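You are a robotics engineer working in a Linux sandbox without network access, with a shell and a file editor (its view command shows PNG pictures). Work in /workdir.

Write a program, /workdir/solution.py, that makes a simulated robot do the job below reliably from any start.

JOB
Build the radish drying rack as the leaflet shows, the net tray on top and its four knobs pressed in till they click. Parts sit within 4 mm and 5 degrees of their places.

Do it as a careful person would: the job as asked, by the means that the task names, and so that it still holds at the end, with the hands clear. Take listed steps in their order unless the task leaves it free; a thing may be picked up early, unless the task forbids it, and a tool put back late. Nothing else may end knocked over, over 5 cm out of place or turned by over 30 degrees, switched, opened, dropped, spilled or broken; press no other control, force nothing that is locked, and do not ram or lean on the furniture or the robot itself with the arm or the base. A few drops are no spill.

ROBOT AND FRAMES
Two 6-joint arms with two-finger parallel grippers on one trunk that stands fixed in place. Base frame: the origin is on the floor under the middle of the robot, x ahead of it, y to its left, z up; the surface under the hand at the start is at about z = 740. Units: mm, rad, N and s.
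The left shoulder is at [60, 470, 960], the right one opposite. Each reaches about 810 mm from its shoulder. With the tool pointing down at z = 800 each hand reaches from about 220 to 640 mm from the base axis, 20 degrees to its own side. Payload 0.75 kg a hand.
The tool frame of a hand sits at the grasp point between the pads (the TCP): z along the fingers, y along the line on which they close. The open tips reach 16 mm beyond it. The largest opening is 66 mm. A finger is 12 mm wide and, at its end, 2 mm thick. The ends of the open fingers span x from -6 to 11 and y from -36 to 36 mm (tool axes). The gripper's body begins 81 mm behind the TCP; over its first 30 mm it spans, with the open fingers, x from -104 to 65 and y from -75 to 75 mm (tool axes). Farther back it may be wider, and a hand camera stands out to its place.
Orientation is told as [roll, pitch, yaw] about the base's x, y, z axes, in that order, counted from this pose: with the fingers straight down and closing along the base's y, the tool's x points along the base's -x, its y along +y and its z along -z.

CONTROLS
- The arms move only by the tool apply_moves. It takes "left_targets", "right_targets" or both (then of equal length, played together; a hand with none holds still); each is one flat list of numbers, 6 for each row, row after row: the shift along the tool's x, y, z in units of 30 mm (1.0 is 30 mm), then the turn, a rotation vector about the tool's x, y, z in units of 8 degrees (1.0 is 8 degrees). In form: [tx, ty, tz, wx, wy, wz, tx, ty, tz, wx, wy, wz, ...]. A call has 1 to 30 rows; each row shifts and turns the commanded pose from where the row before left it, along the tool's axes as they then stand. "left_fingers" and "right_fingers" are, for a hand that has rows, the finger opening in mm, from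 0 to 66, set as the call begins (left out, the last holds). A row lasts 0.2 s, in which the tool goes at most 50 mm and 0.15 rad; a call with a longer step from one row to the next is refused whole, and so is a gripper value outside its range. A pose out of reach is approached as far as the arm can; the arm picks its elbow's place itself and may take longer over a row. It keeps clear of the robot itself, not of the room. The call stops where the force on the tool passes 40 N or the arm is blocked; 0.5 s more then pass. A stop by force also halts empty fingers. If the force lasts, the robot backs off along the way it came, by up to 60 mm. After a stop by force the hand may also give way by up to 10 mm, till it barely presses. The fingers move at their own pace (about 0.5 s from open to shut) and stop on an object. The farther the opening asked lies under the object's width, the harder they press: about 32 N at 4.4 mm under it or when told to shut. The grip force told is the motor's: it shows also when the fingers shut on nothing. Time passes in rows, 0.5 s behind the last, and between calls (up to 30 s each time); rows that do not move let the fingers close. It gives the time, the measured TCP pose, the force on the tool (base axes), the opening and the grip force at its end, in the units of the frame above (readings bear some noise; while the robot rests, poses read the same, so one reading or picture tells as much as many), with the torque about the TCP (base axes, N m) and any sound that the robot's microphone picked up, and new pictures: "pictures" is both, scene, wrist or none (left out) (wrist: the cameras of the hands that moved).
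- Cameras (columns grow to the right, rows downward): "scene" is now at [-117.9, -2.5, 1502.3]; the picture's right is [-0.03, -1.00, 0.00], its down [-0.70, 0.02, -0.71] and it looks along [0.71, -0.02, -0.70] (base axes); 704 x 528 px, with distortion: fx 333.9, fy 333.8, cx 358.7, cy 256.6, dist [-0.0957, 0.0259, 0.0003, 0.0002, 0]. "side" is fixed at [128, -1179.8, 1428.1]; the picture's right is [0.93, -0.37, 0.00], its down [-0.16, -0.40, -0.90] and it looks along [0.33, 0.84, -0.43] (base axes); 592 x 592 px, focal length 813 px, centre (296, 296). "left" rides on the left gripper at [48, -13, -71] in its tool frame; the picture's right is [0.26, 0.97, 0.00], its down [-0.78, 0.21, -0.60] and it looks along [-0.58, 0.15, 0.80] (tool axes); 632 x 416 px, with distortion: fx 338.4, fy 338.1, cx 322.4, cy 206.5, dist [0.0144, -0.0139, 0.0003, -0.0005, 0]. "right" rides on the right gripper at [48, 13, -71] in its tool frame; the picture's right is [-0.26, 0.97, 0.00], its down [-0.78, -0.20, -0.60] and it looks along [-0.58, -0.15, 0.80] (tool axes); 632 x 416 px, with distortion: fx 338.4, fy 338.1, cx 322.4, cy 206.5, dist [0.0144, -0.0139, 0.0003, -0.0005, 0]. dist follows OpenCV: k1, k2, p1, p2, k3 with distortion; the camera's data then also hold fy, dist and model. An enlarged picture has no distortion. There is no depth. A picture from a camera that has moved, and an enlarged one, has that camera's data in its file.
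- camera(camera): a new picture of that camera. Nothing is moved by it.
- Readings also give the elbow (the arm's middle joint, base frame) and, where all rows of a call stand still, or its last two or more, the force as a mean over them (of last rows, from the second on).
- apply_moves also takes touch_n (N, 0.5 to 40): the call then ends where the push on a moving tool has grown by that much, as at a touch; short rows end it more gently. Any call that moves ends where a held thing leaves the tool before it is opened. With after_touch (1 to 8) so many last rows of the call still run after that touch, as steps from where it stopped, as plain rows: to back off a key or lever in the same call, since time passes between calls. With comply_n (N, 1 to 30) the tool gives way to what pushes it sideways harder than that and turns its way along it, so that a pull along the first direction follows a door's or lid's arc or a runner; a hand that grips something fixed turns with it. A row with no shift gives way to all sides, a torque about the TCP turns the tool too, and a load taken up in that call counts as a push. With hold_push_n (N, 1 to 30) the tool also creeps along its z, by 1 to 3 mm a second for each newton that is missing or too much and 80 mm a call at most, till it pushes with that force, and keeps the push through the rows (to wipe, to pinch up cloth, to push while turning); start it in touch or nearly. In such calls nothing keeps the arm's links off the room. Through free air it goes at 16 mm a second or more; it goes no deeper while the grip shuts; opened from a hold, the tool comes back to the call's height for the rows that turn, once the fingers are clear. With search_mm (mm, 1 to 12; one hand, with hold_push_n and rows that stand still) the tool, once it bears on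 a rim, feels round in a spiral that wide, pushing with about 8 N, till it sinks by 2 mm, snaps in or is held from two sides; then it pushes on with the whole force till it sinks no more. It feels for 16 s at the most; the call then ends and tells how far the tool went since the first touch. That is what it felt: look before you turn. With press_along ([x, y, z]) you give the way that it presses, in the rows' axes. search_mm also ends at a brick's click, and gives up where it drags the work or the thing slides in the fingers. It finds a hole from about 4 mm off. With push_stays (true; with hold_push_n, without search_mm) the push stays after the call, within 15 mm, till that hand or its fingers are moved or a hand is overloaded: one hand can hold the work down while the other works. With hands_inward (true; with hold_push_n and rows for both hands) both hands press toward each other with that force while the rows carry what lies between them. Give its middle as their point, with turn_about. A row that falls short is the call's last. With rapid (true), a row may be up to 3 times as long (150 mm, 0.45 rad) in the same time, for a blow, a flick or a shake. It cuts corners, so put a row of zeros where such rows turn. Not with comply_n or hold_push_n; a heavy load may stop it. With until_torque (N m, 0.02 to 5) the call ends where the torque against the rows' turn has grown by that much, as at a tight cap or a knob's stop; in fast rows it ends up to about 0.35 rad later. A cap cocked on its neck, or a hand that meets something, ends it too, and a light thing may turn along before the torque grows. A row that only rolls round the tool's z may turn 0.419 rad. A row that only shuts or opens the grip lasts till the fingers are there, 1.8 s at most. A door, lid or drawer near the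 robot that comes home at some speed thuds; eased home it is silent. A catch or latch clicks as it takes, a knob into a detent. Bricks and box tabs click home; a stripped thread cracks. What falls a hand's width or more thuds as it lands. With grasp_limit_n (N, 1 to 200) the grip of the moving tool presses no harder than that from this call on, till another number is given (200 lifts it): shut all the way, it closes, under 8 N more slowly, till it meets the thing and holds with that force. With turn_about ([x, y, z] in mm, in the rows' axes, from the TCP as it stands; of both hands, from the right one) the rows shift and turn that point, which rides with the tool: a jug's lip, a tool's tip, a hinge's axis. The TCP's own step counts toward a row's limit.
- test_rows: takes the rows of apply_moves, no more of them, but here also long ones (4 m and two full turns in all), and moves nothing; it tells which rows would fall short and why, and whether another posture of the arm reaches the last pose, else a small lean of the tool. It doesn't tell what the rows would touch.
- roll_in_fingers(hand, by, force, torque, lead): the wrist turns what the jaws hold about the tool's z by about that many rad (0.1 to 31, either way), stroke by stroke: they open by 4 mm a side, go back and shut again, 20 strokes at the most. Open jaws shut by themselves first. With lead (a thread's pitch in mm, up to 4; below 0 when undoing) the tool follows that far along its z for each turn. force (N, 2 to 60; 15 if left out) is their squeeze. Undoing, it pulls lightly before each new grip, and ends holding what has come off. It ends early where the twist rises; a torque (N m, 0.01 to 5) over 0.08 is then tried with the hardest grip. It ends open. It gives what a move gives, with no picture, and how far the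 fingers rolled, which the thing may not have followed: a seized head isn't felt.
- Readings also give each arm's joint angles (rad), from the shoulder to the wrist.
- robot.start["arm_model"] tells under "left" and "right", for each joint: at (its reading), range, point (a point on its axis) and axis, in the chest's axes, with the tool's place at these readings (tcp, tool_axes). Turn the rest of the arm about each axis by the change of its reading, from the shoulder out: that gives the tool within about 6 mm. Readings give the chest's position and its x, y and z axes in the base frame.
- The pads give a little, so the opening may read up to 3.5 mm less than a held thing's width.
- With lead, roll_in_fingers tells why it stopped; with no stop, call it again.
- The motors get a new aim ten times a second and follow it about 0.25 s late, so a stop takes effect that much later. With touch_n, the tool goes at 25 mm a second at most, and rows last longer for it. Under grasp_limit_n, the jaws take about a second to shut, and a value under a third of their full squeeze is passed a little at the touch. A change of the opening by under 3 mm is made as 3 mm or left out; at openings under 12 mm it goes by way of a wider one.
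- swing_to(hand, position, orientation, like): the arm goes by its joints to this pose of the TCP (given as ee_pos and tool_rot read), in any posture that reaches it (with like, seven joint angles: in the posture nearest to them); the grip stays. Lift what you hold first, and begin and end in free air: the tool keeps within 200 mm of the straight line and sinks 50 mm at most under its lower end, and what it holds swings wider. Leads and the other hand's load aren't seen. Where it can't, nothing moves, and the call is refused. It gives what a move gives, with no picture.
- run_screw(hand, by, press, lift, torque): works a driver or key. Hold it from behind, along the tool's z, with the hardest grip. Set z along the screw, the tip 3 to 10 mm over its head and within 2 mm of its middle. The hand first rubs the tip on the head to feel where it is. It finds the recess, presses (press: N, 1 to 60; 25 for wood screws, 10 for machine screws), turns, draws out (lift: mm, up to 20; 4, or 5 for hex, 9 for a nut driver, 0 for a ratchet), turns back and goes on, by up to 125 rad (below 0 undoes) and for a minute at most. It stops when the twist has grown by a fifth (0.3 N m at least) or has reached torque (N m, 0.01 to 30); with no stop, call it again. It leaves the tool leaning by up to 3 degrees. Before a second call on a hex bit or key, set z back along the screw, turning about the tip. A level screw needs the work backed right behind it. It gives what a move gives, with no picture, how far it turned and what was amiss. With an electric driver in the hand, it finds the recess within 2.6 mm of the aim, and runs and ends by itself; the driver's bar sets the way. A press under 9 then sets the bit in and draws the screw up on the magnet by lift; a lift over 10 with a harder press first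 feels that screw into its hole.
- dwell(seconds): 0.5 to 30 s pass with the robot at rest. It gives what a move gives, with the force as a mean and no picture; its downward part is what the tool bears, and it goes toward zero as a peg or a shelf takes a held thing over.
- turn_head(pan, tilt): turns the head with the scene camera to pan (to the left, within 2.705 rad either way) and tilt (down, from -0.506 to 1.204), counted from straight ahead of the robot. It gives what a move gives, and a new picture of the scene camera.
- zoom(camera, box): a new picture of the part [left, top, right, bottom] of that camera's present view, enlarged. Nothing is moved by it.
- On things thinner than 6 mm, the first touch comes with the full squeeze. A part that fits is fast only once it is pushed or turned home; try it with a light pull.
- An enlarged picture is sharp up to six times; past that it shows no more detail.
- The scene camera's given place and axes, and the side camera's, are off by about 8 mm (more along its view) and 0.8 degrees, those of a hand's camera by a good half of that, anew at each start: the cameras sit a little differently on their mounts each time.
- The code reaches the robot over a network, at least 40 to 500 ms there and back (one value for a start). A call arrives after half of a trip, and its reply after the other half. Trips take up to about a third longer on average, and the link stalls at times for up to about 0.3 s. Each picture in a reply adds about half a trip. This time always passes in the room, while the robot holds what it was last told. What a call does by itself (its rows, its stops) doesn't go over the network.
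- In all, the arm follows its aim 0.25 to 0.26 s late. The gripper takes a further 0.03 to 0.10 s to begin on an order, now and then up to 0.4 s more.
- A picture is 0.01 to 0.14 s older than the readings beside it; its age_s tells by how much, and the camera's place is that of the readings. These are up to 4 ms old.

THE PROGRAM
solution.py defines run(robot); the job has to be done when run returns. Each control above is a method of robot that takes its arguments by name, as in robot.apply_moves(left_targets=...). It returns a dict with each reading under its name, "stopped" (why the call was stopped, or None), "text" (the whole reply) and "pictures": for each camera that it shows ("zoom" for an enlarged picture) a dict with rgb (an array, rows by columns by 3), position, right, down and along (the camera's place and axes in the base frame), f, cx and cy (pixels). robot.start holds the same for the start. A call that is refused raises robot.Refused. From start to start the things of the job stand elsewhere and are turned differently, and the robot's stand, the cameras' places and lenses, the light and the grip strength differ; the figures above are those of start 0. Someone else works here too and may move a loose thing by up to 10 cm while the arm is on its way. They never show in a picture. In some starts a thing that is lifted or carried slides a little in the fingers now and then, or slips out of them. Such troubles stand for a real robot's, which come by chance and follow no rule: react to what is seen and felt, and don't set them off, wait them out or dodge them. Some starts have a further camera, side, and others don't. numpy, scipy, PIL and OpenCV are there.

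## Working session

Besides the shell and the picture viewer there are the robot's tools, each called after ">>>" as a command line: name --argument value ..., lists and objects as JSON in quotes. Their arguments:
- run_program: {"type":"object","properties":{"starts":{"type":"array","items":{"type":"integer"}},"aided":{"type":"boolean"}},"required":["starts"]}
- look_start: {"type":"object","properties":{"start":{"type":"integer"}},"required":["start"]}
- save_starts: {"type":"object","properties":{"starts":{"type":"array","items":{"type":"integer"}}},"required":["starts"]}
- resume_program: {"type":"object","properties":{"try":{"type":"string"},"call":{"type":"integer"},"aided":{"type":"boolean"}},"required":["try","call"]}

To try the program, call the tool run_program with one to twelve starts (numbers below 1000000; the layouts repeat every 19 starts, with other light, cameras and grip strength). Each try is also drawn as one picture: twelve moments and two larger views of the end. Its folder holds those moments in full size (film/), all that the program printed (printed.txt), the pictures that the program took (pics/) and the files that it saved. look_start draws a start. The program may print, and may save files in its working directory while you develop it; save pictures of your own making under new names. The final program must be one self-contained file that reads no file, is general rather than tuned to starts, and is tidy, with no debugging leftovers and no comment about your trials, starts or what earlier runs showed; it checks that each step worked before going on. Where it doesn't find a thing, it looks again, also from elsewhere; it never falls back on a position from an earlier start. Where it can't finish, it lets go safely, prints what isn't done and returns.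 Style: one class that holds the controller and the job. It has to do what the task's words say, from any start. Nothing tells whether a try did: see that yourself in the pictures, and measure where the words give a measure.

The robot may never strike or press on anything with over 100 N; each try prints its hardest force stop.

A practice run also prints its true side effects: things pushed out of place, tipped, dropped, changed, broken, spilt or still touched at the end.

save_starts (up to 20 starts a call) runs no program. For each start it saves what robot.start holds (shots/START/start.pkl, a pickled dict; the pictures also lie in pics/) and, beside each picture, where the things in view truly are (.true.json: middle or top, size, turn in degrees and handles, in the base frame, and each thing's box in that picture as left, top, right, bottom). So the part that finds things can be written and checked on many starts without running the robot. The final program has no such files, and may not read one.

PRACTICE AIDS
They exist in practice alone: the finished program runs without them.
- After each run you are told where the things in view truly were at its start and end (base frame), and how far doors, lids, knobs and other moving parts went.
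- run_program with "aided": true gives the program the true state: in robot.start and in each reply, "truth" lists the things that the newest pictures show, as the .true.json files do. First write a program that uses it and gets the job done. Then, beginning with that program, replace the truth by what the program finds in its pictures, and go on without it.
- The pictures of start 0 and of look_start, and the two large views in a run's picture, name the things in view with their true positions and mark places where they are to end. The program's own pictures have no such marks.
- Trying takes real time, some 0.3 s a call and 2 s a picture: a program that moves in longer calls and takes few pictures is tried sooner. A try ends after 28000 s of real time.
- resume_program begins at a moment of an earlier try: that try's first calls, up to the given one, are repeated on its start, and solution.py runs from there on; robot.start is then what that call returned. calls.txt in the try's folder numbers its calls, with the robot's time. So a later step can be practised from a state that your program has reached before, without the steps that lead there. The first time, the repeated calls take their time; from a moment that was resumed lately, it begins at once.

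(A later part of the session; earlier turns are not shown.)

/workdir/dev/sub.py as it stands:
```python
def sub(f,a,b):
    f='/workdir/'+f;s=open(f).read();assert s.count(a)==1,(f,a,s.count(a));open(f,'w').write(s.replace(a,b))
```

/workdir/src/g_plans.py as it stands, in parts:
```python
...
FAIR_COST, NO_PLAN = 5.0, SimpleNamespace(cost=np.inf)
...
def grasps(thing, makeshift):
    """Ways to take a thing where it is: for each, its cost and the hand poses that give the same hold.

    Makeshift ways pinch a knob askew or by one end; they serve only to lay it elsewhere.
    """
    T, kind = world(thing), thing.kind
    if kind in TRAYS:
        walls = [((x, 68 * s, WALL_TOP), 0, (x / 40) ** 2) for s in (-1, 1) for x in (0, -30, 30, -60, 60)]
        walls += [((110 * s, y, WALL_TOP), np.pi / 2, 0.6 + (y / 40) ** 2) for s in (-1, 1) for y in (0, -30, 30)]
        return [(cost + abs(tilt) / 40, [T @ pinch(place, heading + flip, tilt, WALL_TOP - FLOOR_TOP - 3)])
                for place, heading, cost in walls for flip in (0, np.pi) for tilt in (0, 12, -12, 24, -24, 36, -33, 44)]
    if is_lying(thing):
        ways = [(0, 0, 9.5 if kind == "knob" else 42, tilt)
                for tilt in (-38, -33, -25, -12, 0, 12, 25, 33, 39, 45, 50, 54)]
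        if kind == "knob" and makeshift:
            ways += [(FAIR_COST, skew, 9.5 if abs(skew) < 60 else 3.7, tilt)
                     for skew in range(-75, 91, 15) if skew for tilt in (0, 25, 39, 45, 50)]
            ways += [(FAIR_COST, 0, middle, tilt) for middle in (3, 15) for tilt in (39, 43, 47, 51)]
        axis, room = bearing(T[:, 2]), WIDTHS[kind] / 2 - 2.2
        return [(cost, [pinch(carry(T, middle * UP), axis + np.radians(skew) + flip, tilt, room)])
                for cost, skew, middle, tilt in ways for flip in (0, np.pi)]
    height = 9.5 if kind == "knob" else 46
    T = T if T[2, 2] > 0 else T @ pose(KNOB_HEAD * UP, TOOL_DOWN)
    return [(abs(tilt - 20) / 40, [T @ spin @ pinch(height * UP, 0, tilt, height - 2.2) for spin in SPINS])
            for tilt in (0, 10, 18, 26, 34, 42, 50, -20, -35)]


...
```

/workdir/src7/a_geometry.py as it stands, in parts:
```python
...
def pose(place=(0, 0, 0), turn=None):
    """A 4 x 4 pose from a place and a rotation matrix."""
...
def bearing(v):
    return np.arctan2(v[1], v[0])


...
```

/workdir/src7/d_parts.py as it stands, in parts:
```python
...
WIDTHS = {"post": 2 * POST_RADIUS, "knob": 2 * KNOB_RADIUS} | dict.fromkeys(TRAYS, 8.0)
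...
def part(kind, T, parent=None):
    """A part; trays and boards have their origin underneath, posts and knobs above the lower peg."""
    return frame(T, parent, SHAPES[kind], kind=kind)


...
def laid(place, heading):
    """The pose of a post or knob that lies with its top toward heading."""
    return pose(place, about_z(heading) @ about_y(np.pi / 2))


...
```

```bash
cd /workdir && cat my/g3.py && cat my/r1.py && cat my/r5.py && cat src/f_room.py
```

```text
import sys,os
src=open('/workdir/my/r1.py').read();exec(src[:src.index('for n in map(int')])
import inspect
G=open('/workdir/src/g_plans.py').read()
def variant(*subs):
    s=G
    for a,b in subs: assert a in s,a;s=s.replace(a,b)
    exec(s,lib.__dict__)
def cases(kind,mode,N):
    out=[];rng=np.random.default_rng(1)
    while len(out)<N:
        n=rng.integers(19);things,fence,arms=pickle.load(open(f'/tmp/end{n}.pkl','rb'));base=of_kind(things,TRAYS[0])[0]
        keep=[base]+of_kind(things,'board');r=WIDTHS[kind]/2;half=29 if kind=='post' else 4
        tree=KDTree(np.r_[skins(keep),fence][:,:2]);p0=carry(base.T,CORNERS[rng.integers(4)])
        while True:
            h=rng.uniform(0,2*np.pi)
            if mode.startswith('in'):
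                P=carry(base.T,(rng.uniform(-100,100),rng.uniform(-58,58),FLOOR_TOP+r));k=part(kind,laid(P,h)@pose(-half*UP))
                L=carry(inverse(base.T),skins([k]));gap=min((np.array([106,64])-np.abs(L[:,:2]).max(0)).min(),KDTree(np.array(CORNERS)[:,:2]).query(L[:,:2])[0].min()-13.4)
                if 0<gap<(3 if mode=='intouch' else 99): break
            else:
                P=np.r_[p0[:2]+rng.normal(0,70,2),740+r];k=part(kind,laid(P,h)@pose(-half*UP));S=skins([k]);gap=tree.query(S[:,:2])[0].min()
                ins=[np.all(np.abs(carry(inverse(world(t)),S)[:,:2])<t.shape.high[:2]-(9.4 if t.kind in TRAYS else 0),1).any() for t in keep]
                if P[0]>240 and not any(ins) and 1.5<gap<(4 if mode=='touch' else 999): break
        out.append((arms,k,obstacles(keep,fence)))
    return out
OPEN=('(19 if load.kind == "post" else 13)','7')
TIGHT=[('if gap > 3:','if gap > 1:')]
POST=('        axis, room =','''        if kind == "post" and makeshift:
            ways += [(FAIR_COST, 0, m, t) for m in (3, 16, 29, 55) for t in (-35,-20,0,25,39,45,50,54)]
        axis, room =''')
SKEW=('        axis, room =','''        if kind == "post" and makeshift:
            ways += [(FAIR_COST, s, m, t) for s in (-30,-15,15,30) for m in (10, 48) for t in (0,25,39,45,50,54)]
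        axis, room =''')
SIDE=('''        return [(cost, [pinch(carry(T, middle * UP), axis + np.radians(skew) + flip, tilt, room)])
                for cost, skew, middle, tilt in ways for flip in (0, np.pi)]''','''        return [(cost, [pose(carry(T, middle*UP)) @ pose(turn=Rotation.from_rotvec(np.radians(s)*T[:3,2]).as_matrix()) @ pinch(np.zeros(3), axis + np.radians(skew) + flip, tilt, room-abs(s)/5)])
                for cost, skew, middle, tilt in ways for flip in (0, np.pi) for s in ((0,-20,20) if skew==0 else (0,))]''')
V={'now':[],'open':[OPEN],'tight':TIGHT,'both':[OPEN]+TIGHT,'post':[POST],'post+both':[POST,OPEN]+TIGHT,'all+side':[POST,OPEN,SIDE]+TIGHT}
kind=sys.argv[1]
C={m:cases(kind,m,40) for m in ('in','intouch','free','touch')}
for name,subs in V.items():
    if kind=='knob' and name.startswith('post'): continue
    variant(*subs);t0=time.time()
    print(kind,name,{m:sum(bool(lib.takings(a,k,p,True)) for a,k,p in c) for m,c in C.items()},'of 40 %.0fs'%(time.time()-t0),flush=True)
# offline rehearsal of the planning, with perfect arms and no pictures
import sys;sys.path.insert(0,'/workdir/dev')
import lib
from lib import *
lib.aim_for=lambda arm,q:q
class Fake:
    Refused=KeyboardInterrupt
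    def __init__(s,r): s.start=r
class R(RackBuilder):
    def send(s,arm,aims,opening=None,**k):
        arm.aim=arm.q=aims[-1].copy();arm.hand.T=hand_pose(arm,arm.q);s.rows+=len(aims);arm.force=np.zeros(3)
        if opening is not None: arm.width=opening or (WIDTHS[s.cur.kind]-1)
    def slide(s,arm,point,goal,*a):
        s.send(arm,[s.reach(arm,shifted(arm.hand.T,goal-carry(arm.hand.T,point)))])
    def bear(s,*a): pass
    def look(s,*a): s.snapped=True
    def see_neighbours(s,*a): pass
    def hand_view(s,*a): pass
    def check_hold(s,*a): return 1
    def see_lean(s,*a): return 0
    def calibrate(s):
        s.park(*s.arms);s.calibrated=True
        for arm in s.arms:
            tray=min(of_kind(s.things,*TRAYS),key=lambda t:np.linalg.norm(place_of(t)-arm.shoulder));n=0
            heading = bearing(place_of(tray) - arm.shoulder);near = max(0.0, np.linalg.norm((place_of(tray) - arm.shoulder)[:2]) - 500)
            for ahead,height,turn,tilt,roll in TRAY_LOOKOUTS: n+=s.visit(arm,pose(place_of(tray)+about_z(heading)@(ahead-near,0,height),leaning(heading+turn,tilt,roll)))
            s.out.append(f'cal{n}');s.park(arm)
    def survey(s):
        s.park(*s.arms);s.awkward=[k for k in of_kind(s.things,'knob','post') if k.parent is None];s.surveyed=True
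    def move(s,plan,seat,goal):
        if plan.cost==np.inf: return super().move(plan,seat,goal)
        s.cur=plan.thing;tag=plan.thing.kind[0]+('' if seat else '@%.0f,%.0f'%tuple(goal[:2,3]))
        T=best_leaving(plan.arm,plan.thing.kind,plan.hold,world(frame(goal,seat)),s.points(plan.thing))[1];L=part(plan.thing.kind,plan.hold)
        M=[shoulder_load(joints_for(plan.arm,X),L)/1000 for X in (world(plan.thing)@inverse(plan.hold),T)]
        s.out.append(f'{tag}:{plan.arm.name[0].upper()}{plan.cost:.1f}'+(f'({M[0]:.1f}>{M[1]:.1f})' if max(M)>13.3 else ''))
        try: super().move(plan,seat,goal)
        except RuntimeError as e: s.out.append(f'!!{e}');raise
    def seize(s,arm,t,h):
        s.cur=t
        if t.kind==TRAYS[0]: s.out.append('d%.0f,%.0f,%.0f>%.0f,%.0f,%.0f:'%(*t.T[:2,3],np.degrees(bearing(t.T[:,0]))%180,*s.site[:2,3],np.degrees(bearing(s.site[:,0]))%180)+arm.name[0])
        return super().seize(arm,t,h)
    def press(s,k):
        try: super().press(k)
        except RuntimeError as e: s.out.append(f'!!{e}');raise
for n in map(int,sys.argv[1:]):
    d=glob.glob(f'/workdir/runs/02[23]_start{19+n%19}')[0];b=R(Fake(pickle.load(open(d+'/log.pkl','rb'))[0][2]))
    st=pickle.load(open(d+'/state.pkl','rb'));st.pop('unchecked');st.pop('clicks',0);b.__dict__.update(st);b.out=[];b.rows=0;t0=time.time()
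    tt=of_kind(shot(n%19)[1],'knob');off=np.mean([place_of(k) for k in of_kind(b.things,'knob')],0)-np.mean([place_of(k) for k in tt],0)
    for a in b.arms: a.errors[6:8]=off[:2];a.hand.T=hand_pose(a,a.q)
    if n>=19:
        rng=np.random.default_rng(n)
        for _ in range(300):
            t=rng.choice([t for t in b.things if t.parent is None and t.kind!='board']);T=t.T;a=rng.uniform(0,7);t.T=shifted(pose(T[:3,3],about_z(rng.uniform(-.3,.3))@T[:3,:3]),rng.uniform(40,100)*np.array([np.cos(a),np.sin(a),0]))
            P=skins([t]);c=((P[:,:2]-PLAN[0,0])/4).astype(int).clip(0,np.array(b.table.shape)-1)
            if KDTree(b.points(t)[:,:2]).query(P[:,:2])[0].min()>15 and b.table[c[:,0],c[:,1]].all() and min(np.linalg.norm(place_of(t)-a.shoulder) for a in b.arms)<740: b.out.append(f'moved {t.kind} {place_of(t)[:2].round()}');break
            t.T=T
    b.work();print(n,f'{time.time()-t0:.0f}s',b.rows,*b.out,flush=True)
    pickle.dump((b.things,b.fence,b.arms),open(f'/tmp/end{n}.pkl','wb'))
    im=np.full((800,1600,3),255,np.uint8);im[np.kron(b.table,np.ones((4,4)))[:790,:1600].nonzero()]=230
    for P,c in ((b.fence,(255,0,0)),(skins(b.things),(0,0,0))):
        for p in P: cv2.circle(im,(int(p[1]+800),int(p[0]-170)),1,c,-1)
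    cv2.imwrite(f'/workdir/my/plan_{n}.png',cv2.resize(im[::-1,::-1],None,fx=.5,fy=.5,interpolation=cv2.INTER_AREA))
# rehearsal: a knob or post has fallen into or near the rack
import sys
src=open('/workdir/my/r1.py').read();exec(src[:src.index('for n in map(int')])
import copy,io,contextlib
kind,modes,N=sys.argv[1],sys.argv[2].split(','),int(sys.argv[3])
for n in map(int,sys.argv[4:]):
    d=glob.glob(f'/workdir/runs/02[23]_start{19+n%19}')[0];start=pickle.load(open(d+'/log.pkl','rb'))[0][2]
    for trial in range(N):
        b=R(Fake(start));st=pickle.load(open(d+'/state.pkl','rb'));st.pop('unchecked');st.pop('clicks',0);b.__dict__.update(st);b.out=[];b.rows=0;t0=time.time()
        net0=of_kind(b.things,TRAYS[2])[0].T
        b.things,b.fence,b.arms=pickle.load(open(f'/tmp/end{n}.pkl','rb'));b.calibrated=True
        rng=np.random.default_rng(100*n+trial);base,mid,net=(of_kind(b.things,k)[0] for k in TRAYS)
        if kind=='post':
            net.parent,net.T=None,net0
            k=[t for t in b.things if t.parent is mid][rng.integers(4)]
        else: k=of_kind(b.things,'knob')[rng.integers(4)]
        p0=place_of(k);k.parent=None;r=WIDTHS[kind]/2;half=29 if kind=='post' else 4
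        low=skins([t for t in b.things if t is not k and place_of(t)[2]<760]);tree=KDTree(np.r_[low,b.fence][:,:2])
        mode=modes[trial%len(modes)]
        while True:
            h=rng.uniform(0,2*np.pi)
            if kind=='post' and 'old' not in os.environ: h=np.pi/2+h/2
            if mode in('drip','slat'):
                tray=base if mode=='drip' else mid
                P=carry(world(tray),(rng.uniform(-100,100),rng.uniform(-58,58),FLOOR_TOP+r));k.T=laid(P,h)@pose(-half*UP)
                L=carry(inverse(world(tray)),skins([k]));gap=min((np.array([106,64])-np.abs(L[:,:2]).max(0)).min(),KDTree(np.array(CORNERS)[:,:2]).query(L[:,:2])[0].min()-13.4)
                if 0<gap: break
            else:
                P=np.r_[p0[:2]+rng.normal(0,70,2),740+r];k.T=laid(P,h)@pose(-half*UP);S=skins([k]);gap=tree.query(S[:,:2])[0].min()
                inside_=[np.all(np.abs(carry(inverse(world(t)),S)[:,:2])<t.shape.high[:2]-(9.4 if t.kind in TRAYS else 0),1).any() for t in [base,net]+of_kind(b.things,'board')]
                if P[0]>240 and not any(inside_) and 1.5<gap<(3 if mode=='touch' else 999): break
        b.clicked={0,1,2,3};b.site=world(base)
        if kind=='post':
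            adv=b.advance;b.advance=lambda:adv() and b.step<4 or b.undoing or b.undone and sum(t.parent is mid for t in b.things)<4
        o=io.StringIO()
        with contextlib.redirect_stdout(o): b.work()
        print(n,trial,mode,np.round(P[:2]),'r%d'%min(np.linalg.norm((P-a.shoulder)[:2]) for a in b.arms),f'h{np.degrees(h):.0f} gap {gap:.0f}','OK' if 'is built' in o.getvalue() else 'FAIL '+o.getvalue().strip()[-45:],*b.out,f'{time.time()-t0:.0f}s',flush=True)
# ---------------------------------------------------------------- room to move

SAFE_GAP = 25.0
PLATFORM = np.array([(x, y, z) for y in range(-700, 701, 14)
                     for x, z in ((190, 790), (190, 820), (190, 850), (160, 850), (130, 850), (100, 850))], float)


def obstacles(things, fence):
    """Points that the arms keep clear of."""
    return np.concatenate([PLATFORM, fence, skins(things)])


def fence_round(cells):
    """Points that wall in these cells of the plan, as far as they lie at the back of the table."""
    rim = PLAN[cells & grown(~cells, CELL) & (PLAN[..., 0] > 600)][::3]
    return np.concatenate([np.c_[rim, np.full(len(rim), TABLE_Z + height)] for height in range(10, 280, 24)])


def clearance(arm, q, points, width, load=None, low=False):
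    """The least gap from the arm at q and its load to the points or the table; if low, the tips may near the table."""
    T = hand_pose(arm, q)
    solids = [(solid, T) for solid in HAND_BODY]
    for side, finger in zip((-1, 1), arm.fingers):
        solids += [(solid, T @ pose((0, side * width / 2, 0))) for solid in finger.shape.solids]
    gaps = [carry(P, edges)[..., 2].min() - TABLE_Z for (_, edges, _), P in solids]
    if low:
        gaps[len(HAND_BODY):] = [13 + 3.3 * gap for gap in gaps[len(HAND_BODY):]]
    if load is not None:
        solids.append((BOXES[load.kind], T @ load.T))
        gaps.append(carry(T @ load.T, SKINS[load.kind])[:, 2].min() - TABLE_Z)
    elbow, wrist = arm.shoulder + elbow_and_wrist(q)
    along = ((points - elbow) @ (wrist - elbow) / FOREARM ** 2).clip(0, 1)
    gaps.append(np.linalg.norm(points - elbow - np.outer(along, wrist - elbow), axis=1).min() - 45)
    points = points[np.linalg.norm(points - T[:3, 3], axis=1) < 280]
    if len(points):
        for (planes, _, _), P in solids:
            normals = planes[:, :3] @ P[:3, :3].T
            gaps.append((normals @ points.T + (planes[:, 3] - normals @ P[:3, 3])[:, None]).max(0).min())
    return min(gaps)


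def raised(arm, q, level, pull):
    """The joints for the same hand, lifted to a level and drawn toward the shoulder, further if need be."""
    T = hand_pose(arm, q)
    inward = unit((arm.shoulder - T[:3, 3]) * (1, 1, 0))
    for more in range(0, 200, 30):
        found = joints_for(arm, shifted(T, max(0, level - T[2, 3]) * UP + (pull + more) * inward))
        if found is not None:
            return found
    return q


def route(arm, goal, points):
    """A path of joint vectors to goal, as low and direct as the points allow; None if all would touch."""
    def gap(q):
        return clearance(arm, q, points, arm.width, arm.held)

    ends = [(hand_pose(arm, q)[:3, 3], gap(q)) for q in (arm.q, goal)]
    low = min(place[2] for place, _ in ends)
    detours = sorted(itertools.product(range(0, 361, 40), (0, 70, 140)), key=lambda d: d[0] + 1.3 * d[1])
    best, best_lack = None, 0.7 * SAFE_GAP
    for lift, pull in detours:
        stops = [arm.q] + [raised(arm, q, low + lift, pull) for q in (arm.q, goal)] + [goal]
        lack = 0.0
        for q in (q for a, b in zip(stops, stops[1:]) for q in joint_line(a, b, 22, eased=False)):
            place = hand_pose(arm, q)[:3, 3]
            wanted = min([SAFE_GAP] + [free + 0.2 * np.linalg.norm(place - end) - 3 for end, free in ends])
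            found = gap(q)
            lack = max(lack, SAFE_GAP * (wanted - found) / max(wanted, 4.0))
            if lack >= best_lack:
                break
        if lack < best_lack:
            best, best_lack = stops, lack
        if lack <= 0:
            break
    if best is None:
        return None
    step = 22 if arm.held and arm.held.kind not in TRAYS else 38  # a round part that falls at speed rolls far
    return [q for a, b in zip(best, best[1:]) if np.abs(a - b).max() > 1e-4 for q in joint_line(a, b, step)] + [goal]
```

```bash
cd /workdir && cat src/dd_search.py
```

```text
# ---------------------------------------------------------------- finding the parts

CELL = 4.0
PLAN = np.stack(np.meshgrid(np.arange(170, 960, CELL), np.arange(-800, 801, CELL), indexing="ij"), -1)
MIDDLE = (np.abs(PLAN[..., 0] - 520) < 240) & (np.abs(PLAN[..., 1]) < 520)
LOOKS = np.array([(0, 0, 0), (-0.1, 0.35, 0.5), (-0.25, 0.46, 0.42), (-0.3, 0.42, 0.28), (-0.6, 0.5, 0.45),
                  (0.05, 0.17, 0.12), (-0.15, -0.41, 0.46), (-0.25, 1.0, 0.16), (-0.55, 0.17, 0.12)], np.float32)
LOOK_SPREAD = np.array([0.25, 0.11, 0.1], np.float32)
WOOD = [BAMBOO, BROWN, BOARD, HOLE]


def plan_pixels(view, height):
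    """Where the cells of the plan, at a height above the table, lie in a view."""
    return project(view, np.dstack([PLAN, np.full(PLAN.shape[:2], TABLE_Z + height)]))


def balance(view):
    """Adds to a view its tints, told against the table's."""
    looks, pixels = tint(cv2.GaussianBlur(view.rgb, (0, 0), 0.8)), plan_pixels(view, 0)
    middle = sample(looks, pixels)[MIDDLE & inside(view, pixels)]
    bluer = middle[:, 1:].sum(1) <= np.percentile(middle[:, 1:].sum(1), 50)
    view.looks = looks - np.median(middle[bluer], axis=0)
    return view


def materials_at(view, pixels):
    """For each of an array of pixels, the share in which it looks like each material."""
    gaps = (((sample(view.looks, pixels)[:, :, None] - LOOKS) / LOOK_SPREAD) ** 2).sum(-1)
    shares = np.exp((gaps.min(-1, keepdims=True) - gaps) / 2)
    return shares / shares.sum(-1, keepdims=True) * inside(view, pixels)[..., None]


def table_cells(view):
    """The cells of the plan that show the bare table, and all that lie on the table."""
    bare = materials_at(view, plan_pixels(view, 0))[..., TABLE] > 0.5
    _, patches = cv2.connectedComponents(grown(~grown(~bare, 10), 10).astype(np.uint8))
    top = np.isin(patches, patches[MIDDLE]) & (patches > 0)
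    rim = cv2.convexHull(np.argwhere(top)[:, ::-1].astype(np.int32))
    return bare, cv2.fillConvexPoly(np.zeros(top.shape, np.uint8), rim, 1) > 0


def grown(mask, by, cell=CELL):
    """A mask widened by so many mm."""
    return cv2.distanceTransform((~mask).astype(np.uint8), cv2.DIST_L2, 3) <= by / cell


def covered(view, things, height):
    """The cells of the plan that these things cover in the view."""
    rays = sight_rays(view, plan_pixels(view, height).reshape(-1, 2))
    return (cast(things, place_of(view.camera), rays)[3] >= 0).reshape(PLAN.shape[:2])


def clutter(view, things, bare):
    """The cells of the plan that show something large besides the table and these things."""
    return grown(~grown(bare | covered(view, things, 0), 28), 28)


def material_plan(view, things, height):
    """The materials' shares at a height above the table, apart from these things."""
    return materials_at(view, plan_pixels(view, height)) * ~covered(view, things, height)[..., None]


def best_outline(layers, table):
    """The pose on the table that best fits a pattern of rectangular bands, each (plan, outer, inner half sizes)."""
    cells = np.stack(np.meshgrid(*[CELL * np.arange(-46, 47)] * 2, indexing="ij"), -1)
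    best = (-np.inf, None)
    for angle in np.radians(np.arange(-90, 90, 5)):
        local, score = np.abs(cells @ about_z(angle)[:2, :2]), 10.0 * table
        for plan, outer, inner in layers:
            band = (np.all(local < outer, -1) & ~np.all(local < inner, -1)).astype(np.float32)
            score += cv2.filter2D(plan.astype(np.float32), -1, band / band.sum(), borderType=cv2.BORDER_CONSTANT)
        place = PLAN.reshape(-1, 2)[score.argmax()]
        best = max(best, (score.max(), pose((*place, TABLE_Z), about_z(angle))), key=lambda b: b[0])
    return best[1]


def seek_tray(view, things, table, kind, height):
    """The likeliest pose on the table above which this tray stands at a height."""
    plan = material_plan(view, things, height + 22)
    wood = plan[..., [BAMBOO, BROWN]].sum(-1)
    floor = plan[..., {METAL: [METAL, DARK], BAMBOO: WOOD, NET: [NET]}[FLOORS[kind]]].sum(-1)
    layers = [(wood, (115, 73), (105, 63)), (floor, (92, 50), 0), (-0.4 * wood, (148, 106), (138, 96))]
    return best_outline(layers, table)


def seek_board(view, things, table):
    """The likeliest pose of a peg board that is not among these things."""
    plan = material_plan(view, things, 16)
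    wood = plan[..., WOOD].sum(-1) - 0.5 * plan[..., BAMBOO] + 0.5 * plan[..., [METAL, DARK]].sum(-1)  # it may glare
    layers = [(wood, (142, 19), 0), (0.5 * (plan[..., TABLE] - wood), (168, 46), (156, 34))]
    return best_outline(layers, ~grown(~table, 40))


def likeliest(view, things, guesses):
    """Of guesses, each a list of things, the one that makes the scene most like the view."""
    extent = project(view, skins(sum(guesses, [])))
    low, high = extent.min(0).clip(0, view.size), extent.max(0).clip(0, view.size) + 1
    step = max(1.5, np.sqrt(np.prod(high - low) / 6000))
    pixels = np.mgrid[low[0]:high[0]:step, low[1]:high[1]:step].reshape(2, -1).T
    eye, rays = place_of(view.camera), sight_rays(view, pixels)
    seen = sample(view.looks, pixels[None])[0]
    depth, behind, _, _ = cast(things, eye, rays)
    misses = []
    for guess in guesses:
        reach, material, _, owner = cast(guess, eye, rays)
        material = np.where((owner >= 0) & (reach < depth + 3), material, behind)
        misses.append(np.minimum((((seen - LOOKS[material]) / LOOK_SPREAD) ** 2).sum(1), 16).sum())
    return guesses[int(np.argmin(misses))]


def borne_out(view, things, guess):
    """Draws a guess, whose first thing bears the others, onto the view; tells whether its edges are there."""
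    groups, _ = fit([view], things + guess, [(guess[0], leeway(guess[0], 6, 3))], wanted=guess)
    share, count = agreement(groups)
    return share > 0.55 and count > 8


def sharpest(view, things, guesses):
    """Of guesses, each a list of things that are well placed, the one with which most edges are found."""
    scores = []
    for guess in guesses:
        groups = visible_edges(view, things + guess, things + guess, 3)
        for group in groups:
            find_edges(group, 2)
        share, count = agreement(groups, within=1.8)
        scores.append((share - 0.45) * count)
    return guesses[int(np.argmax(scores))]


def occupants(view, things, holder, kind, seats, choose):
    """The posts or knobs that stand in a holder's seats; choose tells which of some guesses is best."""
    guesses = [part(kind, pose(seat), holder) for seat in seats]
    present = list(guesses)
    for guess in sorted(guesses, key=lambda g: -place_of(g)[0]) * 2:
        present = [other for other in present if other is not guess]
        present += choose(view, things + present, [[], [guess]])
    return present


def find_trays(view, table, kinds):
    """The trays of these kinds: stacked on their posts as far as the rack is built, or loose."""
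    things = []
    for tier, kind in reversed(list(enumerate(TRAYS))):
        if kind not in kinds or of_kind(things, kind):
            continue
        guesses = [[part(kind, seek_tray(view, things, table, kind, 0))]]
        if tier:
            guesses.append(rack(seek_tray(view, things, table, kind, tier * TIER), tier + 1))
        guesses = [guess for guess in guesses if borne_out(view, things, guess)]
        if guesses:
            things += likeliest(view, things, guesses)
    return things


def find_board(view, things, table, known):
    """One more peg board with its posts, or nothing; at a known pose it may also be hidden."""
    def with_posts(board):
        return [board] + occupants(view, things + [board], board, "post", HOLES, likeliest)

    sought, guesses = seek_board(view, things, table), []
    known = [T for T in known if all(np.linalg.norm((T - b.T)[:3, 3]) > 120 for b in of_kind(things, "board"))]
    for k, T in enumerate(known + [sought @ pose((shift, 0, 0)) for shift in (0, -48, 48)]):
        board = part("board", T)
        if borne_out(view, things, with_posts(board)):
            guesses.append(with_posts(board))
        elif k < len(known):
            guesses.append(with_posts(part("board", T)))
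    return likeliest(view, things, guesses + [[]]) if guesses else []


def find_kit(view, table, kinds, boards):
    """The trays of these kinds and the boards, last seen at these poses, with the posts and knobs in them."""
    things = find_trays(view, table, kinds)
    for _ in range(COUNTS["board"]):
        things += find_board(view, things, table, boards)
    for base in of_kind(things, TRAYS[0]):
        top = top_tray(things, base)
        things += occupants(view, things, top, fastener(top), CORNERS, sharpest)
    return things


def strange_patches(view, things, materials, least):
    """Rays to the patches of these materials, over least mm², that the things do not account for; largest first."""
    eye = place_of(view.camera)
    step = 3.0 * view.f / (1.3 * (eye[2] - TABLE_Z))
    pixels = np.mgrid[0:view.size[0]:step, 0:view.size[1]:step].T
    expected = cast(things, eye, sight_rays(view, pixels.reshape(-1, 2)))[1].reshape(pixels.shape[:2])
    strange = materials_at(view, pixels)[..., materials].sum(-1) > 0.6
    strange &= ~grown(np.isin(expected, materials), 4.5, 3.0)
    _, _, stats, centres = cv2.connectedComponentsWithStats(strange.astype(np.uint8))
    areas = 9 * stats[:, cv2.CC_STAT_AREA]
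    return sight_rays(view, step * centres[[k for k in np.argsort(-areas) if k and least < areas[k] < 25 * least]])


def find_stray(view, things, table, kind):
    """One more post or knob that lies on the table, a tray or a board, or nothing."""
    materials, middle, least = ([RED], 7.0, 90) if kind == "knob" else (WOOD, POST_BODY / 2, 250)
    eye, radius = place_of(view.camera), WIDTHS[kind] / 2
    levels = {0, 16} | {round(place_of(tray)[2] - TABLE_Z + FLOOR_TOP) for tray in of_kind(things, *TRAYS)}
    for ray in strange_patches(view, things, materials, least):
        guesses = [[]]
        for level in levels:
            place = eye + ray * (TABLE_Z + level + radius - eye[2]) / ray[2]
            below = cast(things, place, unit(np.array([(0.3, 0.2, -1), (-0.3, -0.2, -1), (0.2, -0.3, -1)])))[0].min()
            if np.abs(PLAN[table] - place[:2]).max(1).min() < CELL and 0.6 * radius < below < 1.07 * radius + 5:
                guesses += [[part(kind, laid(place, heading) @ pose((0, 0, -middle)))]
                            for heading in np.radians(np.arange(0, 360, 20))]
                if kind == "knob":
                    guesses.append([part(kind, pose(place + (KNOB_HEAD - radius) * UP, TOOL_DOWN))])
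        found = likeliest(view, things, guesses) if guesses[1:] else []
        if found and borne_out(view, things, found):
            return found
    return []
```

```bash
cd /workdir && cat src/b_shapes.py && cat src/d_parts.py
```

```text
# ---------------------------------------------------------------- shapes

TABLE, BAMBOO, BROWN, BOARD, HOLE, METAL, NET, RED, DARK, ROOM = range(10)
COLOURS = np.array([(95, 118, 135), (175, 140, 85), (135, 90, 60), (88, 60, 48), (42, 24, 14),
                    (160, 160, 158), (55, 115, 70), (155, 40, 35), (36, 36, 36), (165, 162, 152)], float)


def lathe(profile, x=0.0, y=0.0):
    """Bands of a turned solid; the profile's (radius, z, material) run upward along its outside."""
    return [(x, y, r0, z0, r1, z1, m) for (r0, z0, m), (r1, z1, _) in zip(profile, profile[1:])]


def hull(corners, material):
    """A convex solid: its face planes, its edges and its material."""
    corners = np.array(corners, float)
    solid = ConvexHull(corners)
    planes, edges = solid.equations, []
    for face, neighbours in enumerate(solid.neighbors):
        for k, other in enumerate(neighbours):
            if other > face and planes[face, :3] @ planes[other, :3] < 0.99:
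                edges.append(corners[np.delete(solid.simplices[face], k)])
    return np.unique(planes.round(6), axis=0), np.array(edges), material


def block(xs, ys, zs, material):
    return hull(list(itertools.product(xs, ys, zs)), material)


def shape(bands=(), hulls=(), hidden=(), fine=()):
    """A shape of turned bands and convex solids; hidden solids give no edges, fine ones a few from near by."""
    bands = np.array(bands, float).reshape(-1, 7)
    rings = np.unique(np.r_[bands[:, :4], bands[:, [0, 1, 4, 5]]], axis=0)
    rings = rings[rings[:, 2] > 0]
    solids = [*hulls, *hidden, *fine]
    rim = np.c_[rings[:, 2], rings[:, 2], 0 * rings[:, 2]]
    extent = np.concatenate([rings[:, [0, 1, 3]] - rim, rings[:, [0, 1, 3]] + rim]
                            + [edges.reshape(-1, 3) for _, edges, _ in solids])
    lines, details = (np.concatenate([np.zeros((0, 2, 3))] + [solid[1] for solid in some]) for some in (hulls, fine))
    return SimpleNamespace(bands=bands, rings=rings, lines=lines, details=details, solids=solids,
                           low=extent.min(0), high=extent.max(0))


def cast_shape(form, origin, rays):
    """Distance, material and normal where unit rays from origin first meet a shape."""
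    count = len(rays)
    reach, material, normal = np.full(count, np.inf), np.zeros(count, int), np.zeros((count, 3))
    every = np.arange(count)

    def take(t, m, n):
        nearer = t < reach
        reach[nearer], material[nearer], normal[nearer] = t[nearer], m[nearer], n[nearer]

    if len(form.bands):
        x, y, r0, z0, r1, z1, kind = form.bands.T
        ox, oy, oz = origin[0] - x, origin[1] - y, origin[2] - z0
        dx, dy, dz = rays[:, :1], rays[:, 1:2], rays[:, 2:]
        flat = z0 == z1
        slope = (r1 - r0) / np.where(flat, 1, z1 - z0)
        radius = r0 + slope * oz
        a = dx * dx + dy * dy - (slope * dz) ** 2
        b = ox * dx + oy * dy - radius * slope * dz
        root = np.sqrt(b * b - a * (ox * ox + oy * oy - radius ** 2))
        t = np.where(flat, -oz / dz, (-b - np.sign(z1 - z0) * root) / a)
        px, py = ox + t * dx, oy + t * dy
        r = np.hypot(px, py)
        share = np.where(flat, (r - r0) / (r1 - r0), (oz + t * dz) / (z1 - z0))
        t = np.where((t > 0) & (share >= 0) & (share <= 1), t, np.inf)
        k = t.argmin(1)
        out = (z1 - z0)[k] / r[every, k]
        take(t[every, k], kind[k].astype(int),
             unit(np.c_[px[every, k] * out, py[every, k] * out, (r0 - r1)[k]]))
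    for planes, _, kind in form.solids:
        rate = rays @ planes[:, :3].T
        t = -(planes[:, :3] @ origin + planes[:, 3]) / rate
        entries = np.where(rate < 0, t, -np.inf)
        k = entries.argmax(1)
        entry = entries[every, k]
        hit = (entry > 0) & (entry < np.where(rate > 0, t, np.inf).min(1))
        take(np.where(hit, entry, np.inf), np.full(count, kind), planes[k, :3])
    return reach, material, normal


def cast(things, origin, rays):
    """As cast_shape for a whole scene on the table; also tells which thing is met (-1: none)."""
    with np.errstate(all="ignore"):
        reach = np.where(rays[:, 2] < 0, (TABLE_Z - 3 - origin[2]) / rays[:, 2], 1e6)
        material, normal = np.full(len(rays), TABLE), np.tile(UP, (len(rays), 1))
        owner = np.full(len(rays), -1)
        for number, thing in enumerate(things):
            T, form = world(thing), thing.shape
            start, local = carry(inverse(T), origin), rays @ T[:3, :3]
            a, b = (form.low - 0.1 - start) / local, (form.high + 0.1 - start) / local
            near = np.flatnonzero(np.maximum(np.minimum(a, b).max(1), 0) < np.maximum(a, b).min(1))
            if len(near):
                t, m, n = cast_shape(form, start, local[near])
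                nearer = t < np.where(owner[near] < 0, np.inf, reach[near])
                k = near[nearer]
                reach[k], material[k], owner[k] = t[nearer], m[nearer], number
                normal[k] = n[nearer] @ T[:3, :3].T
    return reach, material, normal, owner


def outline(form, eye, pitch):
    """Points and tangents along a shape's edges and silhouettes, pitch radians apart for the eye."""
    x, y, r0, z0, r1, z1, _ = form.bands[form.bands[:, 3] < form.bands[:, 5]].T
    ex, ey = eye[0] - x, eye[1] - y
    cosine = (r0 + (r1 - r0) / (z1 - z0) * (eye[2] - z0)) / np.maximum(np.hypot(ex, ey), 1e-6)
    lines = [form.lines]
    for side in (1, -1):
        phi = np.arctan2(ey, ex) + side * np.arccos(np.clip(cosine, -1, 1))
        ends = [np.c_[x + r * np.cos(phi), y + r * np.sin(phi), z] for r, z in ((r0, z0), (r1, z1))]
        lines.append(np.stack(ends, 1)[np.abs(cosine) < 1])
    spaced = [(line, pitch) for line in np.concatenate(lines)]
    spaced += [(line, 4 * pitch) for line in form.details if np.linalg.norm(eye) < 350]
    points, tangents = [np.zeros((0, 3))], [np.zeros((0, 3))]
    for (a, b), gap in spaced:
        count = int(round(np.linalg.norm(b - a) / (gap * np.linalg.norm((a + b) / 2 - eye))))
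        points.append(a + np.outer((np.arange(count) + 0.5) / max(count, 1), b - a))
        tangents.append(np.tile(unit(b - a), (count, 1)))
    for x, y, r, z in form.rings:
        count = max(6, int(3 * np.pi * r / (pitch * np.linalg.norm(eye - (x, y, z)))))
        phi = (np.arange(count) + 0.3) * 2 * np.pi / count
        points.append(np.c_[x + r * np.cos(phi), y + r * np.sin(phi), np.full(count, z)])
        tangents.append(np.c_[-np.sin(phi), np.cos(phi), np.zeros(count)])
    return np.concatenate(points), np.concatenate(tangents)


# ---------------------------------------------------------------- the kit

TRAY_HEIGHT, POST_BODY, PEG = 32.0, 58.0, 12.0
TIER = TRAY_HEIGHT + POST_BODY
WALL_TOP, FLOOR_TOP = 27.1, 7.7
POST_RADIUS, KNOB_RADIUS, KNOB_HEAD = 9.47, 11.65, 19.15
CORNERS = [np.array([x, y, TRAY_HEIGHT]) for x in (-110, 110) for y in (-68, 68)]
HOLES = [np.array([x, 0, 16.0]) for x in range(-120, 121, 48)]
FLOORS = {"drip tray": METAL, "slatted tray": BAMBOO, "net tray": NET}
TRAYS = list(FLOORS)
COUNTS = {"post": 8, "knob": 4, "board": 2} | dict.fromkeys(TRAYS, 1)
WIDTHS = {"post": 2 * POST_RADIUS, "knob": 2 * KNOB_RADIUS} | dict.fromkeys(TRAYS, 8.0)
WEIGHTS = {"post": 0.15, "knob": 0.1} | dict.fromkeys(TRAYS, 2.0)  # N; the table bears the rest of the drip tray
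LOWER_PEG = [(0, -11.8, BAMBOO), (4.7, -11.8, BAMBOO), (5.9, -10.6, BAMBOO)]


def tray_shape(floor):
    bush = [(0, 0, BROWN), (13.42, 0, BROWN), (13.42, 31.8, BROWN), (7.7, 31.8, BROWN),
            (6.15, 30.5, HOLE), (6.15, 18.8, HOLE), (0, 18.8, HOLE)]
    walls = [block((-101, 101), (y - 4, y + 4), (4.1, WALL_TOP), BAMBOO) for y in (-68, 68)]
    walls += [block((x - 4, x + 4), (-59, 59), (4.1, WALL_TOP), BAMBOO) for x in (-110, 110)]
    bands = [band for x, y, _ in CORNERS for band in lathe(bush, x, y)]
    if floor != BAMBOO:
        return shape(bands, walls + [block((-106, 106), (-64, 64), (4, FLOOR_TOP), floor)])
    slats = [block((x - 5.9, x + 5.9), (-64, 64), (4.85, FLOOR_TOP), floor) for x in 17.63 * np.arange(-5, 6)]
    return shape(bands, walls, fine=slats)


def post_shape():
    half = LOWER_PEG + [(5.9, 0, BAMBOO), (POST_RADIUS, 0, BAMBOO)]
    return shape(lathe(half + [(r, POST_BODY - z, m) for r, z, m in half[::-1]]))


def knob_shape():
    head = [(5.9, 0), (10.9, 0), (KNOB_RADIUS, 3.6), (KNOB_RADIUS, 14.15), (9.05, KNOB_HEAD), (0, KNOB_HEAD)]
    return shape(lathe(LOWER_PEG + [(r, z, RED) for r, z in head]))


def board_shape():
    holes = [band for x, _, z in HOLES for band in lathe([(6.43, z + 0.05, HOLE), (0, z + 0.05, HOLE)], x)]
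    return shape(holes, [block((-142, 142), (-20, 20), (0, 16), BOARD)])


def skin(form, pitch=7.0):
    """Points spread over a shape's edges and round faces."""
    points = [np.linspace(a, b, int(np.linalg.norm(b - a) / pitch) + 2) for a, b in [*form.lines, *form.details]]
    for x, y, r0, z0, r1, z1, _ in form.bands:
        for r, z in np.linspace((r0, z0), (r1, z1), int(abs(z1 - z0) / pitch) + 2):
            phi = np.linspace(0, 2 * np.pi, int(r) + 2)
            points.append(np.c_[x + r * np.cos(phi), y + r * np.sin(phi), np.full(len(phi), z)])
    points = np.concatenate(points)
    points = points[np.argsort(-points[:, 2], kind="stable")]
    return points[np.unique(np.round(points / 5), axis=0, return_index=True)[1]]


SHAPES = {kind: tray_shape(floor) for kind, floor in FLOORS.items()}
SHAPES.update({"post": post_shape(), "knob": knob_shape(), "board": board_shape()})
SKINS = {kind: skin(form) for kind, form in SHAPES.items()}
SKINS["board"] = np.r_[SKINS["board"], [(x, y, 16) for x in range(-135, 136, 9) for y in (-14, -7, 0, 7, 14)]]
BOXES = {kind: block(*zip(form.low, form.high), DARK) for kind, form in SHAPES.items()}


def part(kind, T, parent=None):
    """A part; trays and boards have their origin underneath, posts and knobs above the lower peg."""
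    return frame(T, parent, SHAPES[kind], kind=kind)


def of_kind(things, *kinds):
    return [thing for thing in things if thing.kind in kinds]


def skins(things):
    return np.concatenate([np.zeros((0, 3))] + [carry(world(thing), SKINS[thing.kind]) for thing in things])


def foot(thing):
    """The point of a part that meets its seat first."""
    return np.zeros(3) if thing.kind in TRAYS else -PEG * UP


def grip_on(post):
    """The point on the axis of a post in a hand at which it is held."""
    return inverse(post.T)[2, 3] * UP


def fastener(tray):
    """The kind of part that goes into a tray's corners."""
    return "knob" if tray.kind == TRAYS[-1] else "post"


def rack(T, tiers):
    """The parts of a rack that stands at T and is built up to so many trays, the top one last."""
    things = [part(TRAYS[0], T)]
    for kind in TRAYS[1:tiers]:
        below = things[-1]
        things += [part("post", pose(corner), below) for corner in CORNERS] + [part(kind, pose(TIER * UP), below)]
    return things


def laid(place, heading):
    """The pose of a post or knob that lies with its top toward heading."""
    return pose(place, about_z(heading) @ about_y(np.pi / 2))


def resting_poses(kind, spot):
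    """Poses in which a part lies at a spot on the table."""
    if kind in TRAYS:
        return [pose(spot, about_z(turn)) for turn in np.radians((90, 45, 135, 0))]
    return [laid(spot + WIDTHS[kind] / 2 * UP, heading) for heading in np.radians((180, 90, -90, 0))]


def set_down(kind, T):
    """The pose T, raised or lowered till the part touches the table."""
    return shifted(T, (TABLE_Z - carry(T, SKINS[kind])[:, 2].min()) * UP)


def top_tray(things, base):
    return max(of_kind(family(things, base), *TRAYS), key=lambda tray: TRAYS.index(tray.kind))


def standing_in(things, tray, corner):
    """The post or knob in a tray's corner, or None."""
    return next((t for t in things if t.parent is tray and np.linalg.norm(t.T[:3, 3] - corner) < 10), None)


def is_lying(thing):
    return abs(world(thing)[2, 2]) < 0.7


def leeway(thing, shift, turn):
    """The spread of a thing that may have shifted and turned on what it rests on."""
    if not is_lying(thing):
        return spread((shift, shift, 0), (0, 0, turn))
    propped = abs(world(thing)[2, 2]) > 0.05
    return spread((0.6 * shift * propped, shift, shift), (4 * turn, 2 * turn * propped, 0))
```

```bash
cd /workdir && python - <<'E'
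import sys;sys.path.insert(0,'dev')
from sub import sub
sub('src/g_plans.py','''        axis, room = bearing(T[:, 2]), WIDTHS[kind] / 2 - 2.2
''','''        elif makeshift:
            ways += [(FAIR_COST, 0, middle, tilt) for middle in (3, 16, 29, 55) for tilt in (-35, 0, 25, 39, 45, 50, 54)]
        axis, room = bearing(T[:, 2]), WIDTHS[kind] / 2 - 2.2
''')
sub('src/g_plans.py','Makeshift ways pinch a knob askew or by one end; they serve only to lay it elsewhere.','Makeshift ways pinch a lying part askew or by one end; they serve only to lay it elsewhere.')
sub('src/dd_search.py','''                guesses += [[part(kind, laid(place, heading) @ pose((0, 0, -middle)))]
                            for heading in np.radians(np.arange(0, 360, 20))]
''','''                guesses += [[part(kind, laid(place, heading) @ pose((0, 0, -middle)))]
                            for heading in np.radians(np.arange(90, 450 if kind == "knob" else 270, 20))]
''')
E
awk 'length>120{print FILENAME": "FNR}' src/*.py; cat dev/lib.py | head -30
```

```text
src/g_plans.py: 48
import glob,time,pickle,json,sys
import os
for _p in sorted(glob.glob(os.environ.get('SRC','/workdir/src')+'/*.py')): exec(compile(open(_p).read(),_p,'exec'))
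np.set_printoptions(precision=2,suppress=True,linewidth=170)
def draw(view,groups,scale=2):
    im=cv2.resize(view.rgb.clip(0,255).astype(np.uint8),None,fx=scale,fy=scale,interpolation=cv2.INTER_CUBIC)
    for g in groups:
        if g.view is not view: continue
        ok=(g.weight>0)&(np.abs(edge_gaps(g))<1.3) if hasattr(g,'weight') else np.ones(len(g.points),bool)
        for p,o in zip(edge_pixels(g),ok):
            cv2.circle(im,tuple(int(x) for x in np.round(((p+.5)*scale-.5)*16)),14 if scale<3 else 24,(0,255,0) if o else (255,0,255),-1,cv2.LINE_AA,4)
    return im
def mont(ims,n,path,scale=1):
    h=max(i.shape[0] for i in ims);w=max(i.shape[1] for i in ims)
    ims=[np.pad(i,((0,h-i.shape[0]),(0,w-i.shape[1]),(0,0))) for i in ims]
    while len(ims)%n: ims.append(ims[0]*0)
    m=np.vstack([np.hstack(ims[i:i+n]) for i in range(0,len(ims),n)])
    if scale!=1: m=cv2.resize(m,None,fx=scale,fy=scale,interpolation=cv2.INTER_AREA if scale<1 else cv2.INTER_CUBIC)
    cv2.imwrite(path,m[...,::-1])
def truth_things(T):
    out=[];seen=set()
    for t in T:
        c=np.array(t['centre']);a=np.radians(t['yaw']);n=t['name']
        if (n,tuple(c)) in seen: continue
        seen.add((n,tuple(c)))
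        if 'tray' in n: out.append(part(n,pose(c-[0,0,16],about_z(a))))
        elif 'knob' in n:
            R=about_z(a+np.pi)@about_y(np.pi/2);out.append(part('knob',pose(c-4.5*R[:,2],R)))
    P=np.array(sorted({tuple(t['centre']) for t in T if 'post' in t['name']}));dy=[o for o in out if o.kind=='drip tray'][0].T[1,3]
    for side in (P[P[:,1]>dy],P[P[:,1]<dy]):
```

```bash
cd /workdir && python - <<'E'
import sys;sys.path.insert(0,'dev')
from sub import sub
sub('src/g_plans.py','''            ways += [(FAIR_COST, 0, middle, tilt) for middle in (3, 16, 29, 55) for tilt in (-35, 0, 25, 39, 45, 50, 54)]
''','''            ways += [(FAIR_COST, 0, middle, tilt) for middle in (3, 16, 29, 55) for tilt in (-35, 0, 25, 39, 45, 52)]
''')
E
awk 'length>120{print FILENAME": "FNR}' src/*.py
(python my/r1.py 0 1 2 3 4 5 6 7 8 9 > /tmp/a.txt 2>&1 &) ; python my/r1.py 10 11 12 13 14 15 16 17 18 > /tmp/b.txt 2>&1; sleep 25; cat /tmp/a.txt /tmp/b.txt | cut -c1-260 | grep -v "^The rack is built"
```

```text
0 73s 2115 cal7 cal7 d562,88,165>520,85,75:l k@370,240:L2.3 p:L1.3 p:L0.9 p:R1.4 p:R1.0 s:L1.0 p:L1.2 p:L1.0 p:R1.8 p:R2.2 n:R4.2(10.3>13.5) k:L3.2 k:L2.9 k:R3.0 k:L3.2
1 47s 2164 cal7 cal6 d594,-52,73>560,-80,105:r k@450,380:L10.4(13.4>10.9) p:L1.9 p:L1.0 p:R1.6 p:R0.9 s:L6.4(13.4>14.2) p:L2.4 p:L1.5 p:R1.9 p:R1.4 n:R2.0 k:L2.9 k:L3.6 k:R3.7 k:R3.3
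2 36s 2363 cal7 cal7 d479,-39,95>460,-35,90:r k@310,120:L1.2 k@430,-600:R1.2 p:L1.1 p:L1.1 p:R0.9 p:R0.9 s:L2.0(10.1>13.4) p:L1.4 p:L2.3(13.4>9.1) p:R1.4 p:R1.1 n:R1.4 k:L2.8 k:L2.8 k:R2.7 k@450,380:L1.5 k:L3.0
3 48s 2217 cal7 cal7 d467,98,5>480,70,165:l k@390,-240:R3.1 p:L1.6 p:L1.0 p:R1.8 p:R1.0 s:L1.1 p:L1.9 p:L0.8 p:R1.8 p:R1.1 n:R3.0 k:L3.4 k:L2.9 k:R3.0 k:R3.4
4 94s 2190 cal7 cal7 d514,-13,163>460,25,90:l k@430,360:L2.0 k@410,460:L8.3 p:L0.9 p:L0.9 p:R1.0 p:R0.9 s:L1.1 p:L0.9 p:L0.9 p:R1.1 p:R1.6 n:R1.9 k:L2.9 k:L2.7 k:R3.0 k:R4.6
5 64s 2226 cal7 cal7 d561,33,42>500,25,90:r k@430,320:L2.8 k@330,160:L1.2 p:L1.1 p:L0.9 p:R1.4 p:R0.9 s:L1.3 p:L1.0 p:L0.8 p:R1.3 p:R0.9 n:R2.2 k:L2.9 k:L3.1 k:R3.3 k:L5.0
6 43s 2313 cal7 cal7 d557,28,2>560,-35,105:r k@430,-620:R0.9 p:L1.8 p:L1.0 p:R2.9 p:R0.9 s:L4.3(8.6>13.8) p:L1.8 p:L1.1 p:R2.5 p:R1.8 n:R2.6 k:L2.9 k:R3.1 k:R3.1 k@450,-380:R7.5 k:R2.8
7 46s 2252 cal7 cal7 d507,34,107>480,25,90:l k@450,-520:R1.6 p:L1.0 p:L0.9 p:R1.3 k@470,-440:R12.3(13.3>11.1) p:R0.9 s:L1.4 p:L0.9 p:L0.8 p:R1.1 p:R1.1 n:R1.9 k:L3.4 k:R3.2 k:R2.7 k:R2.8
8 66s 2124 cal7 cal7 d495,62,143>440,70,90:l k@430,620:L1.2 p:L1.0 p:L1.0 p:R1.1 p:R1.0 s:L0.9 p:L0.9 p:L0.8 p:R1.1 p:R1.7 n:R2.8 k:L2.9 k:L2.7 k:R3.2 k:R2.8
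10 97s 2236 cal7 cal7 d458,-82,88>480,-50,105:r k@390,260:L0.9 k@350,-180:R1.2 p:L1.0 p:L0.9 p:R1.2 p:R1.0 s:L2.0(11.8>13.4) p:L1.0 p:L1.1 p:R1.1 p:R0.8 n:R1.6 k:L2.9 k:L3.4 k:R3.1 k:R3.2
11 60s 2038 cal7 cal7 d524,-103,100>480,-125,90:r p:R1.5 p:L1.0 p:R1.1 p:R1.1 s:L4.2(12.6>13.9) p:L2.0 p:L1.2 p:R0.9 p:R0.9 n:R0.9 k:L3.0 k:L3.8 k:R3.5 k:R3.2
12 37s 2153 cal7 cal7 d546,69,21>500,25,75:l k@350,120:L1.4 p:L1.5 p:L0.9 p:R1.1 p:R1.0 s:L1.5 p:L1.7 p:L0.9 p:R1.1 p:R1.0 n:R2.2 k:L3.0 k:L2.7 k:R3.7 k:L3.8
13 61s 2137 cal7 cal7 d575,182,71>520,220,90:l k@350,240:L1.2 k@370,160:L1.3 p:L1.1 p:L1.0 p:L1.3 p:L1.2 s:L0.9 p:L1.0 p:L1.0 p:L1.9 p:R2.6 n:L11.5(14.8>9.2) k:L3.2 k:L3.0 k:L3.8 k:R3.0
14 55s 2375 cal7 cal7 d580,63,19>500,55,165:l k@310,160:L1.9 k@430,620:L2.1 k@450,540:L5.0 p:L2.0 p:L1.0 p:R2.7(10.8>13.4) p:R1.0 s:L1.2 p:L2.8 p:L0.8 p:R2.5 p:R1.1 n:R3.4(9.2>13.6) k:L3.0 k:L4.0 k:R3.0 k:L2.9
15 110s 2294 cal7 cal7 k@350,200:L1.7 k@450,480:L0.8 k@330,-160:R1.6 d562,-121,1>480,-80,105:r p:L1.3 p:L1.5 p:R1.1 p:R1.0 s:L2.9(12.1>13.6) p:L1.4 p:L1.6 p:R1.1 p:R0.8 n:R1.0 k:L2.9 k:L2.9 k:R3.2 k:R3.3
16 46s 2332 cal7 cal7 d516,180,175>460,115,60:l k@330,180:L1.8 k@370,240:L3.6 k@350,740:L1.7 p:L1.2 p:L1.0 p:R1.1 p:R1.0 s:L0.9 p:L1.3 p:L0.9 p:R1.2 p:R1.1 n:R4.3(11.5>13.7) k:L3.7 k:L4.5 k:L3.5 k:L2.9
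17 34s 2040 cal7 cal7 d532,-29,81>460,-35,90:r k@390,240:L1.1 p:L1.1 p:L0.9 p:R0.9 p:R1.0 s:L2.1 p:L1.4 p:L1.2 p:R1.0 p:R1.1 n:R1.4 k:L2.8 k:L3.1 k:R2.8 k:R4.2
18 52s 2320 cal7 cal7 p:L1.4 p:L0.9 p:R1.6 p:R0.9 k@430,-620:R1.7 s:L2.4 p:L1.2 p:L0.9 k@450,380:L8.4 k@450,540:L9.9 p:R1.7 p:R1.4 n:R1.4 k:L3.0 k:L2.9 k:R3.0 k:L6.4
```

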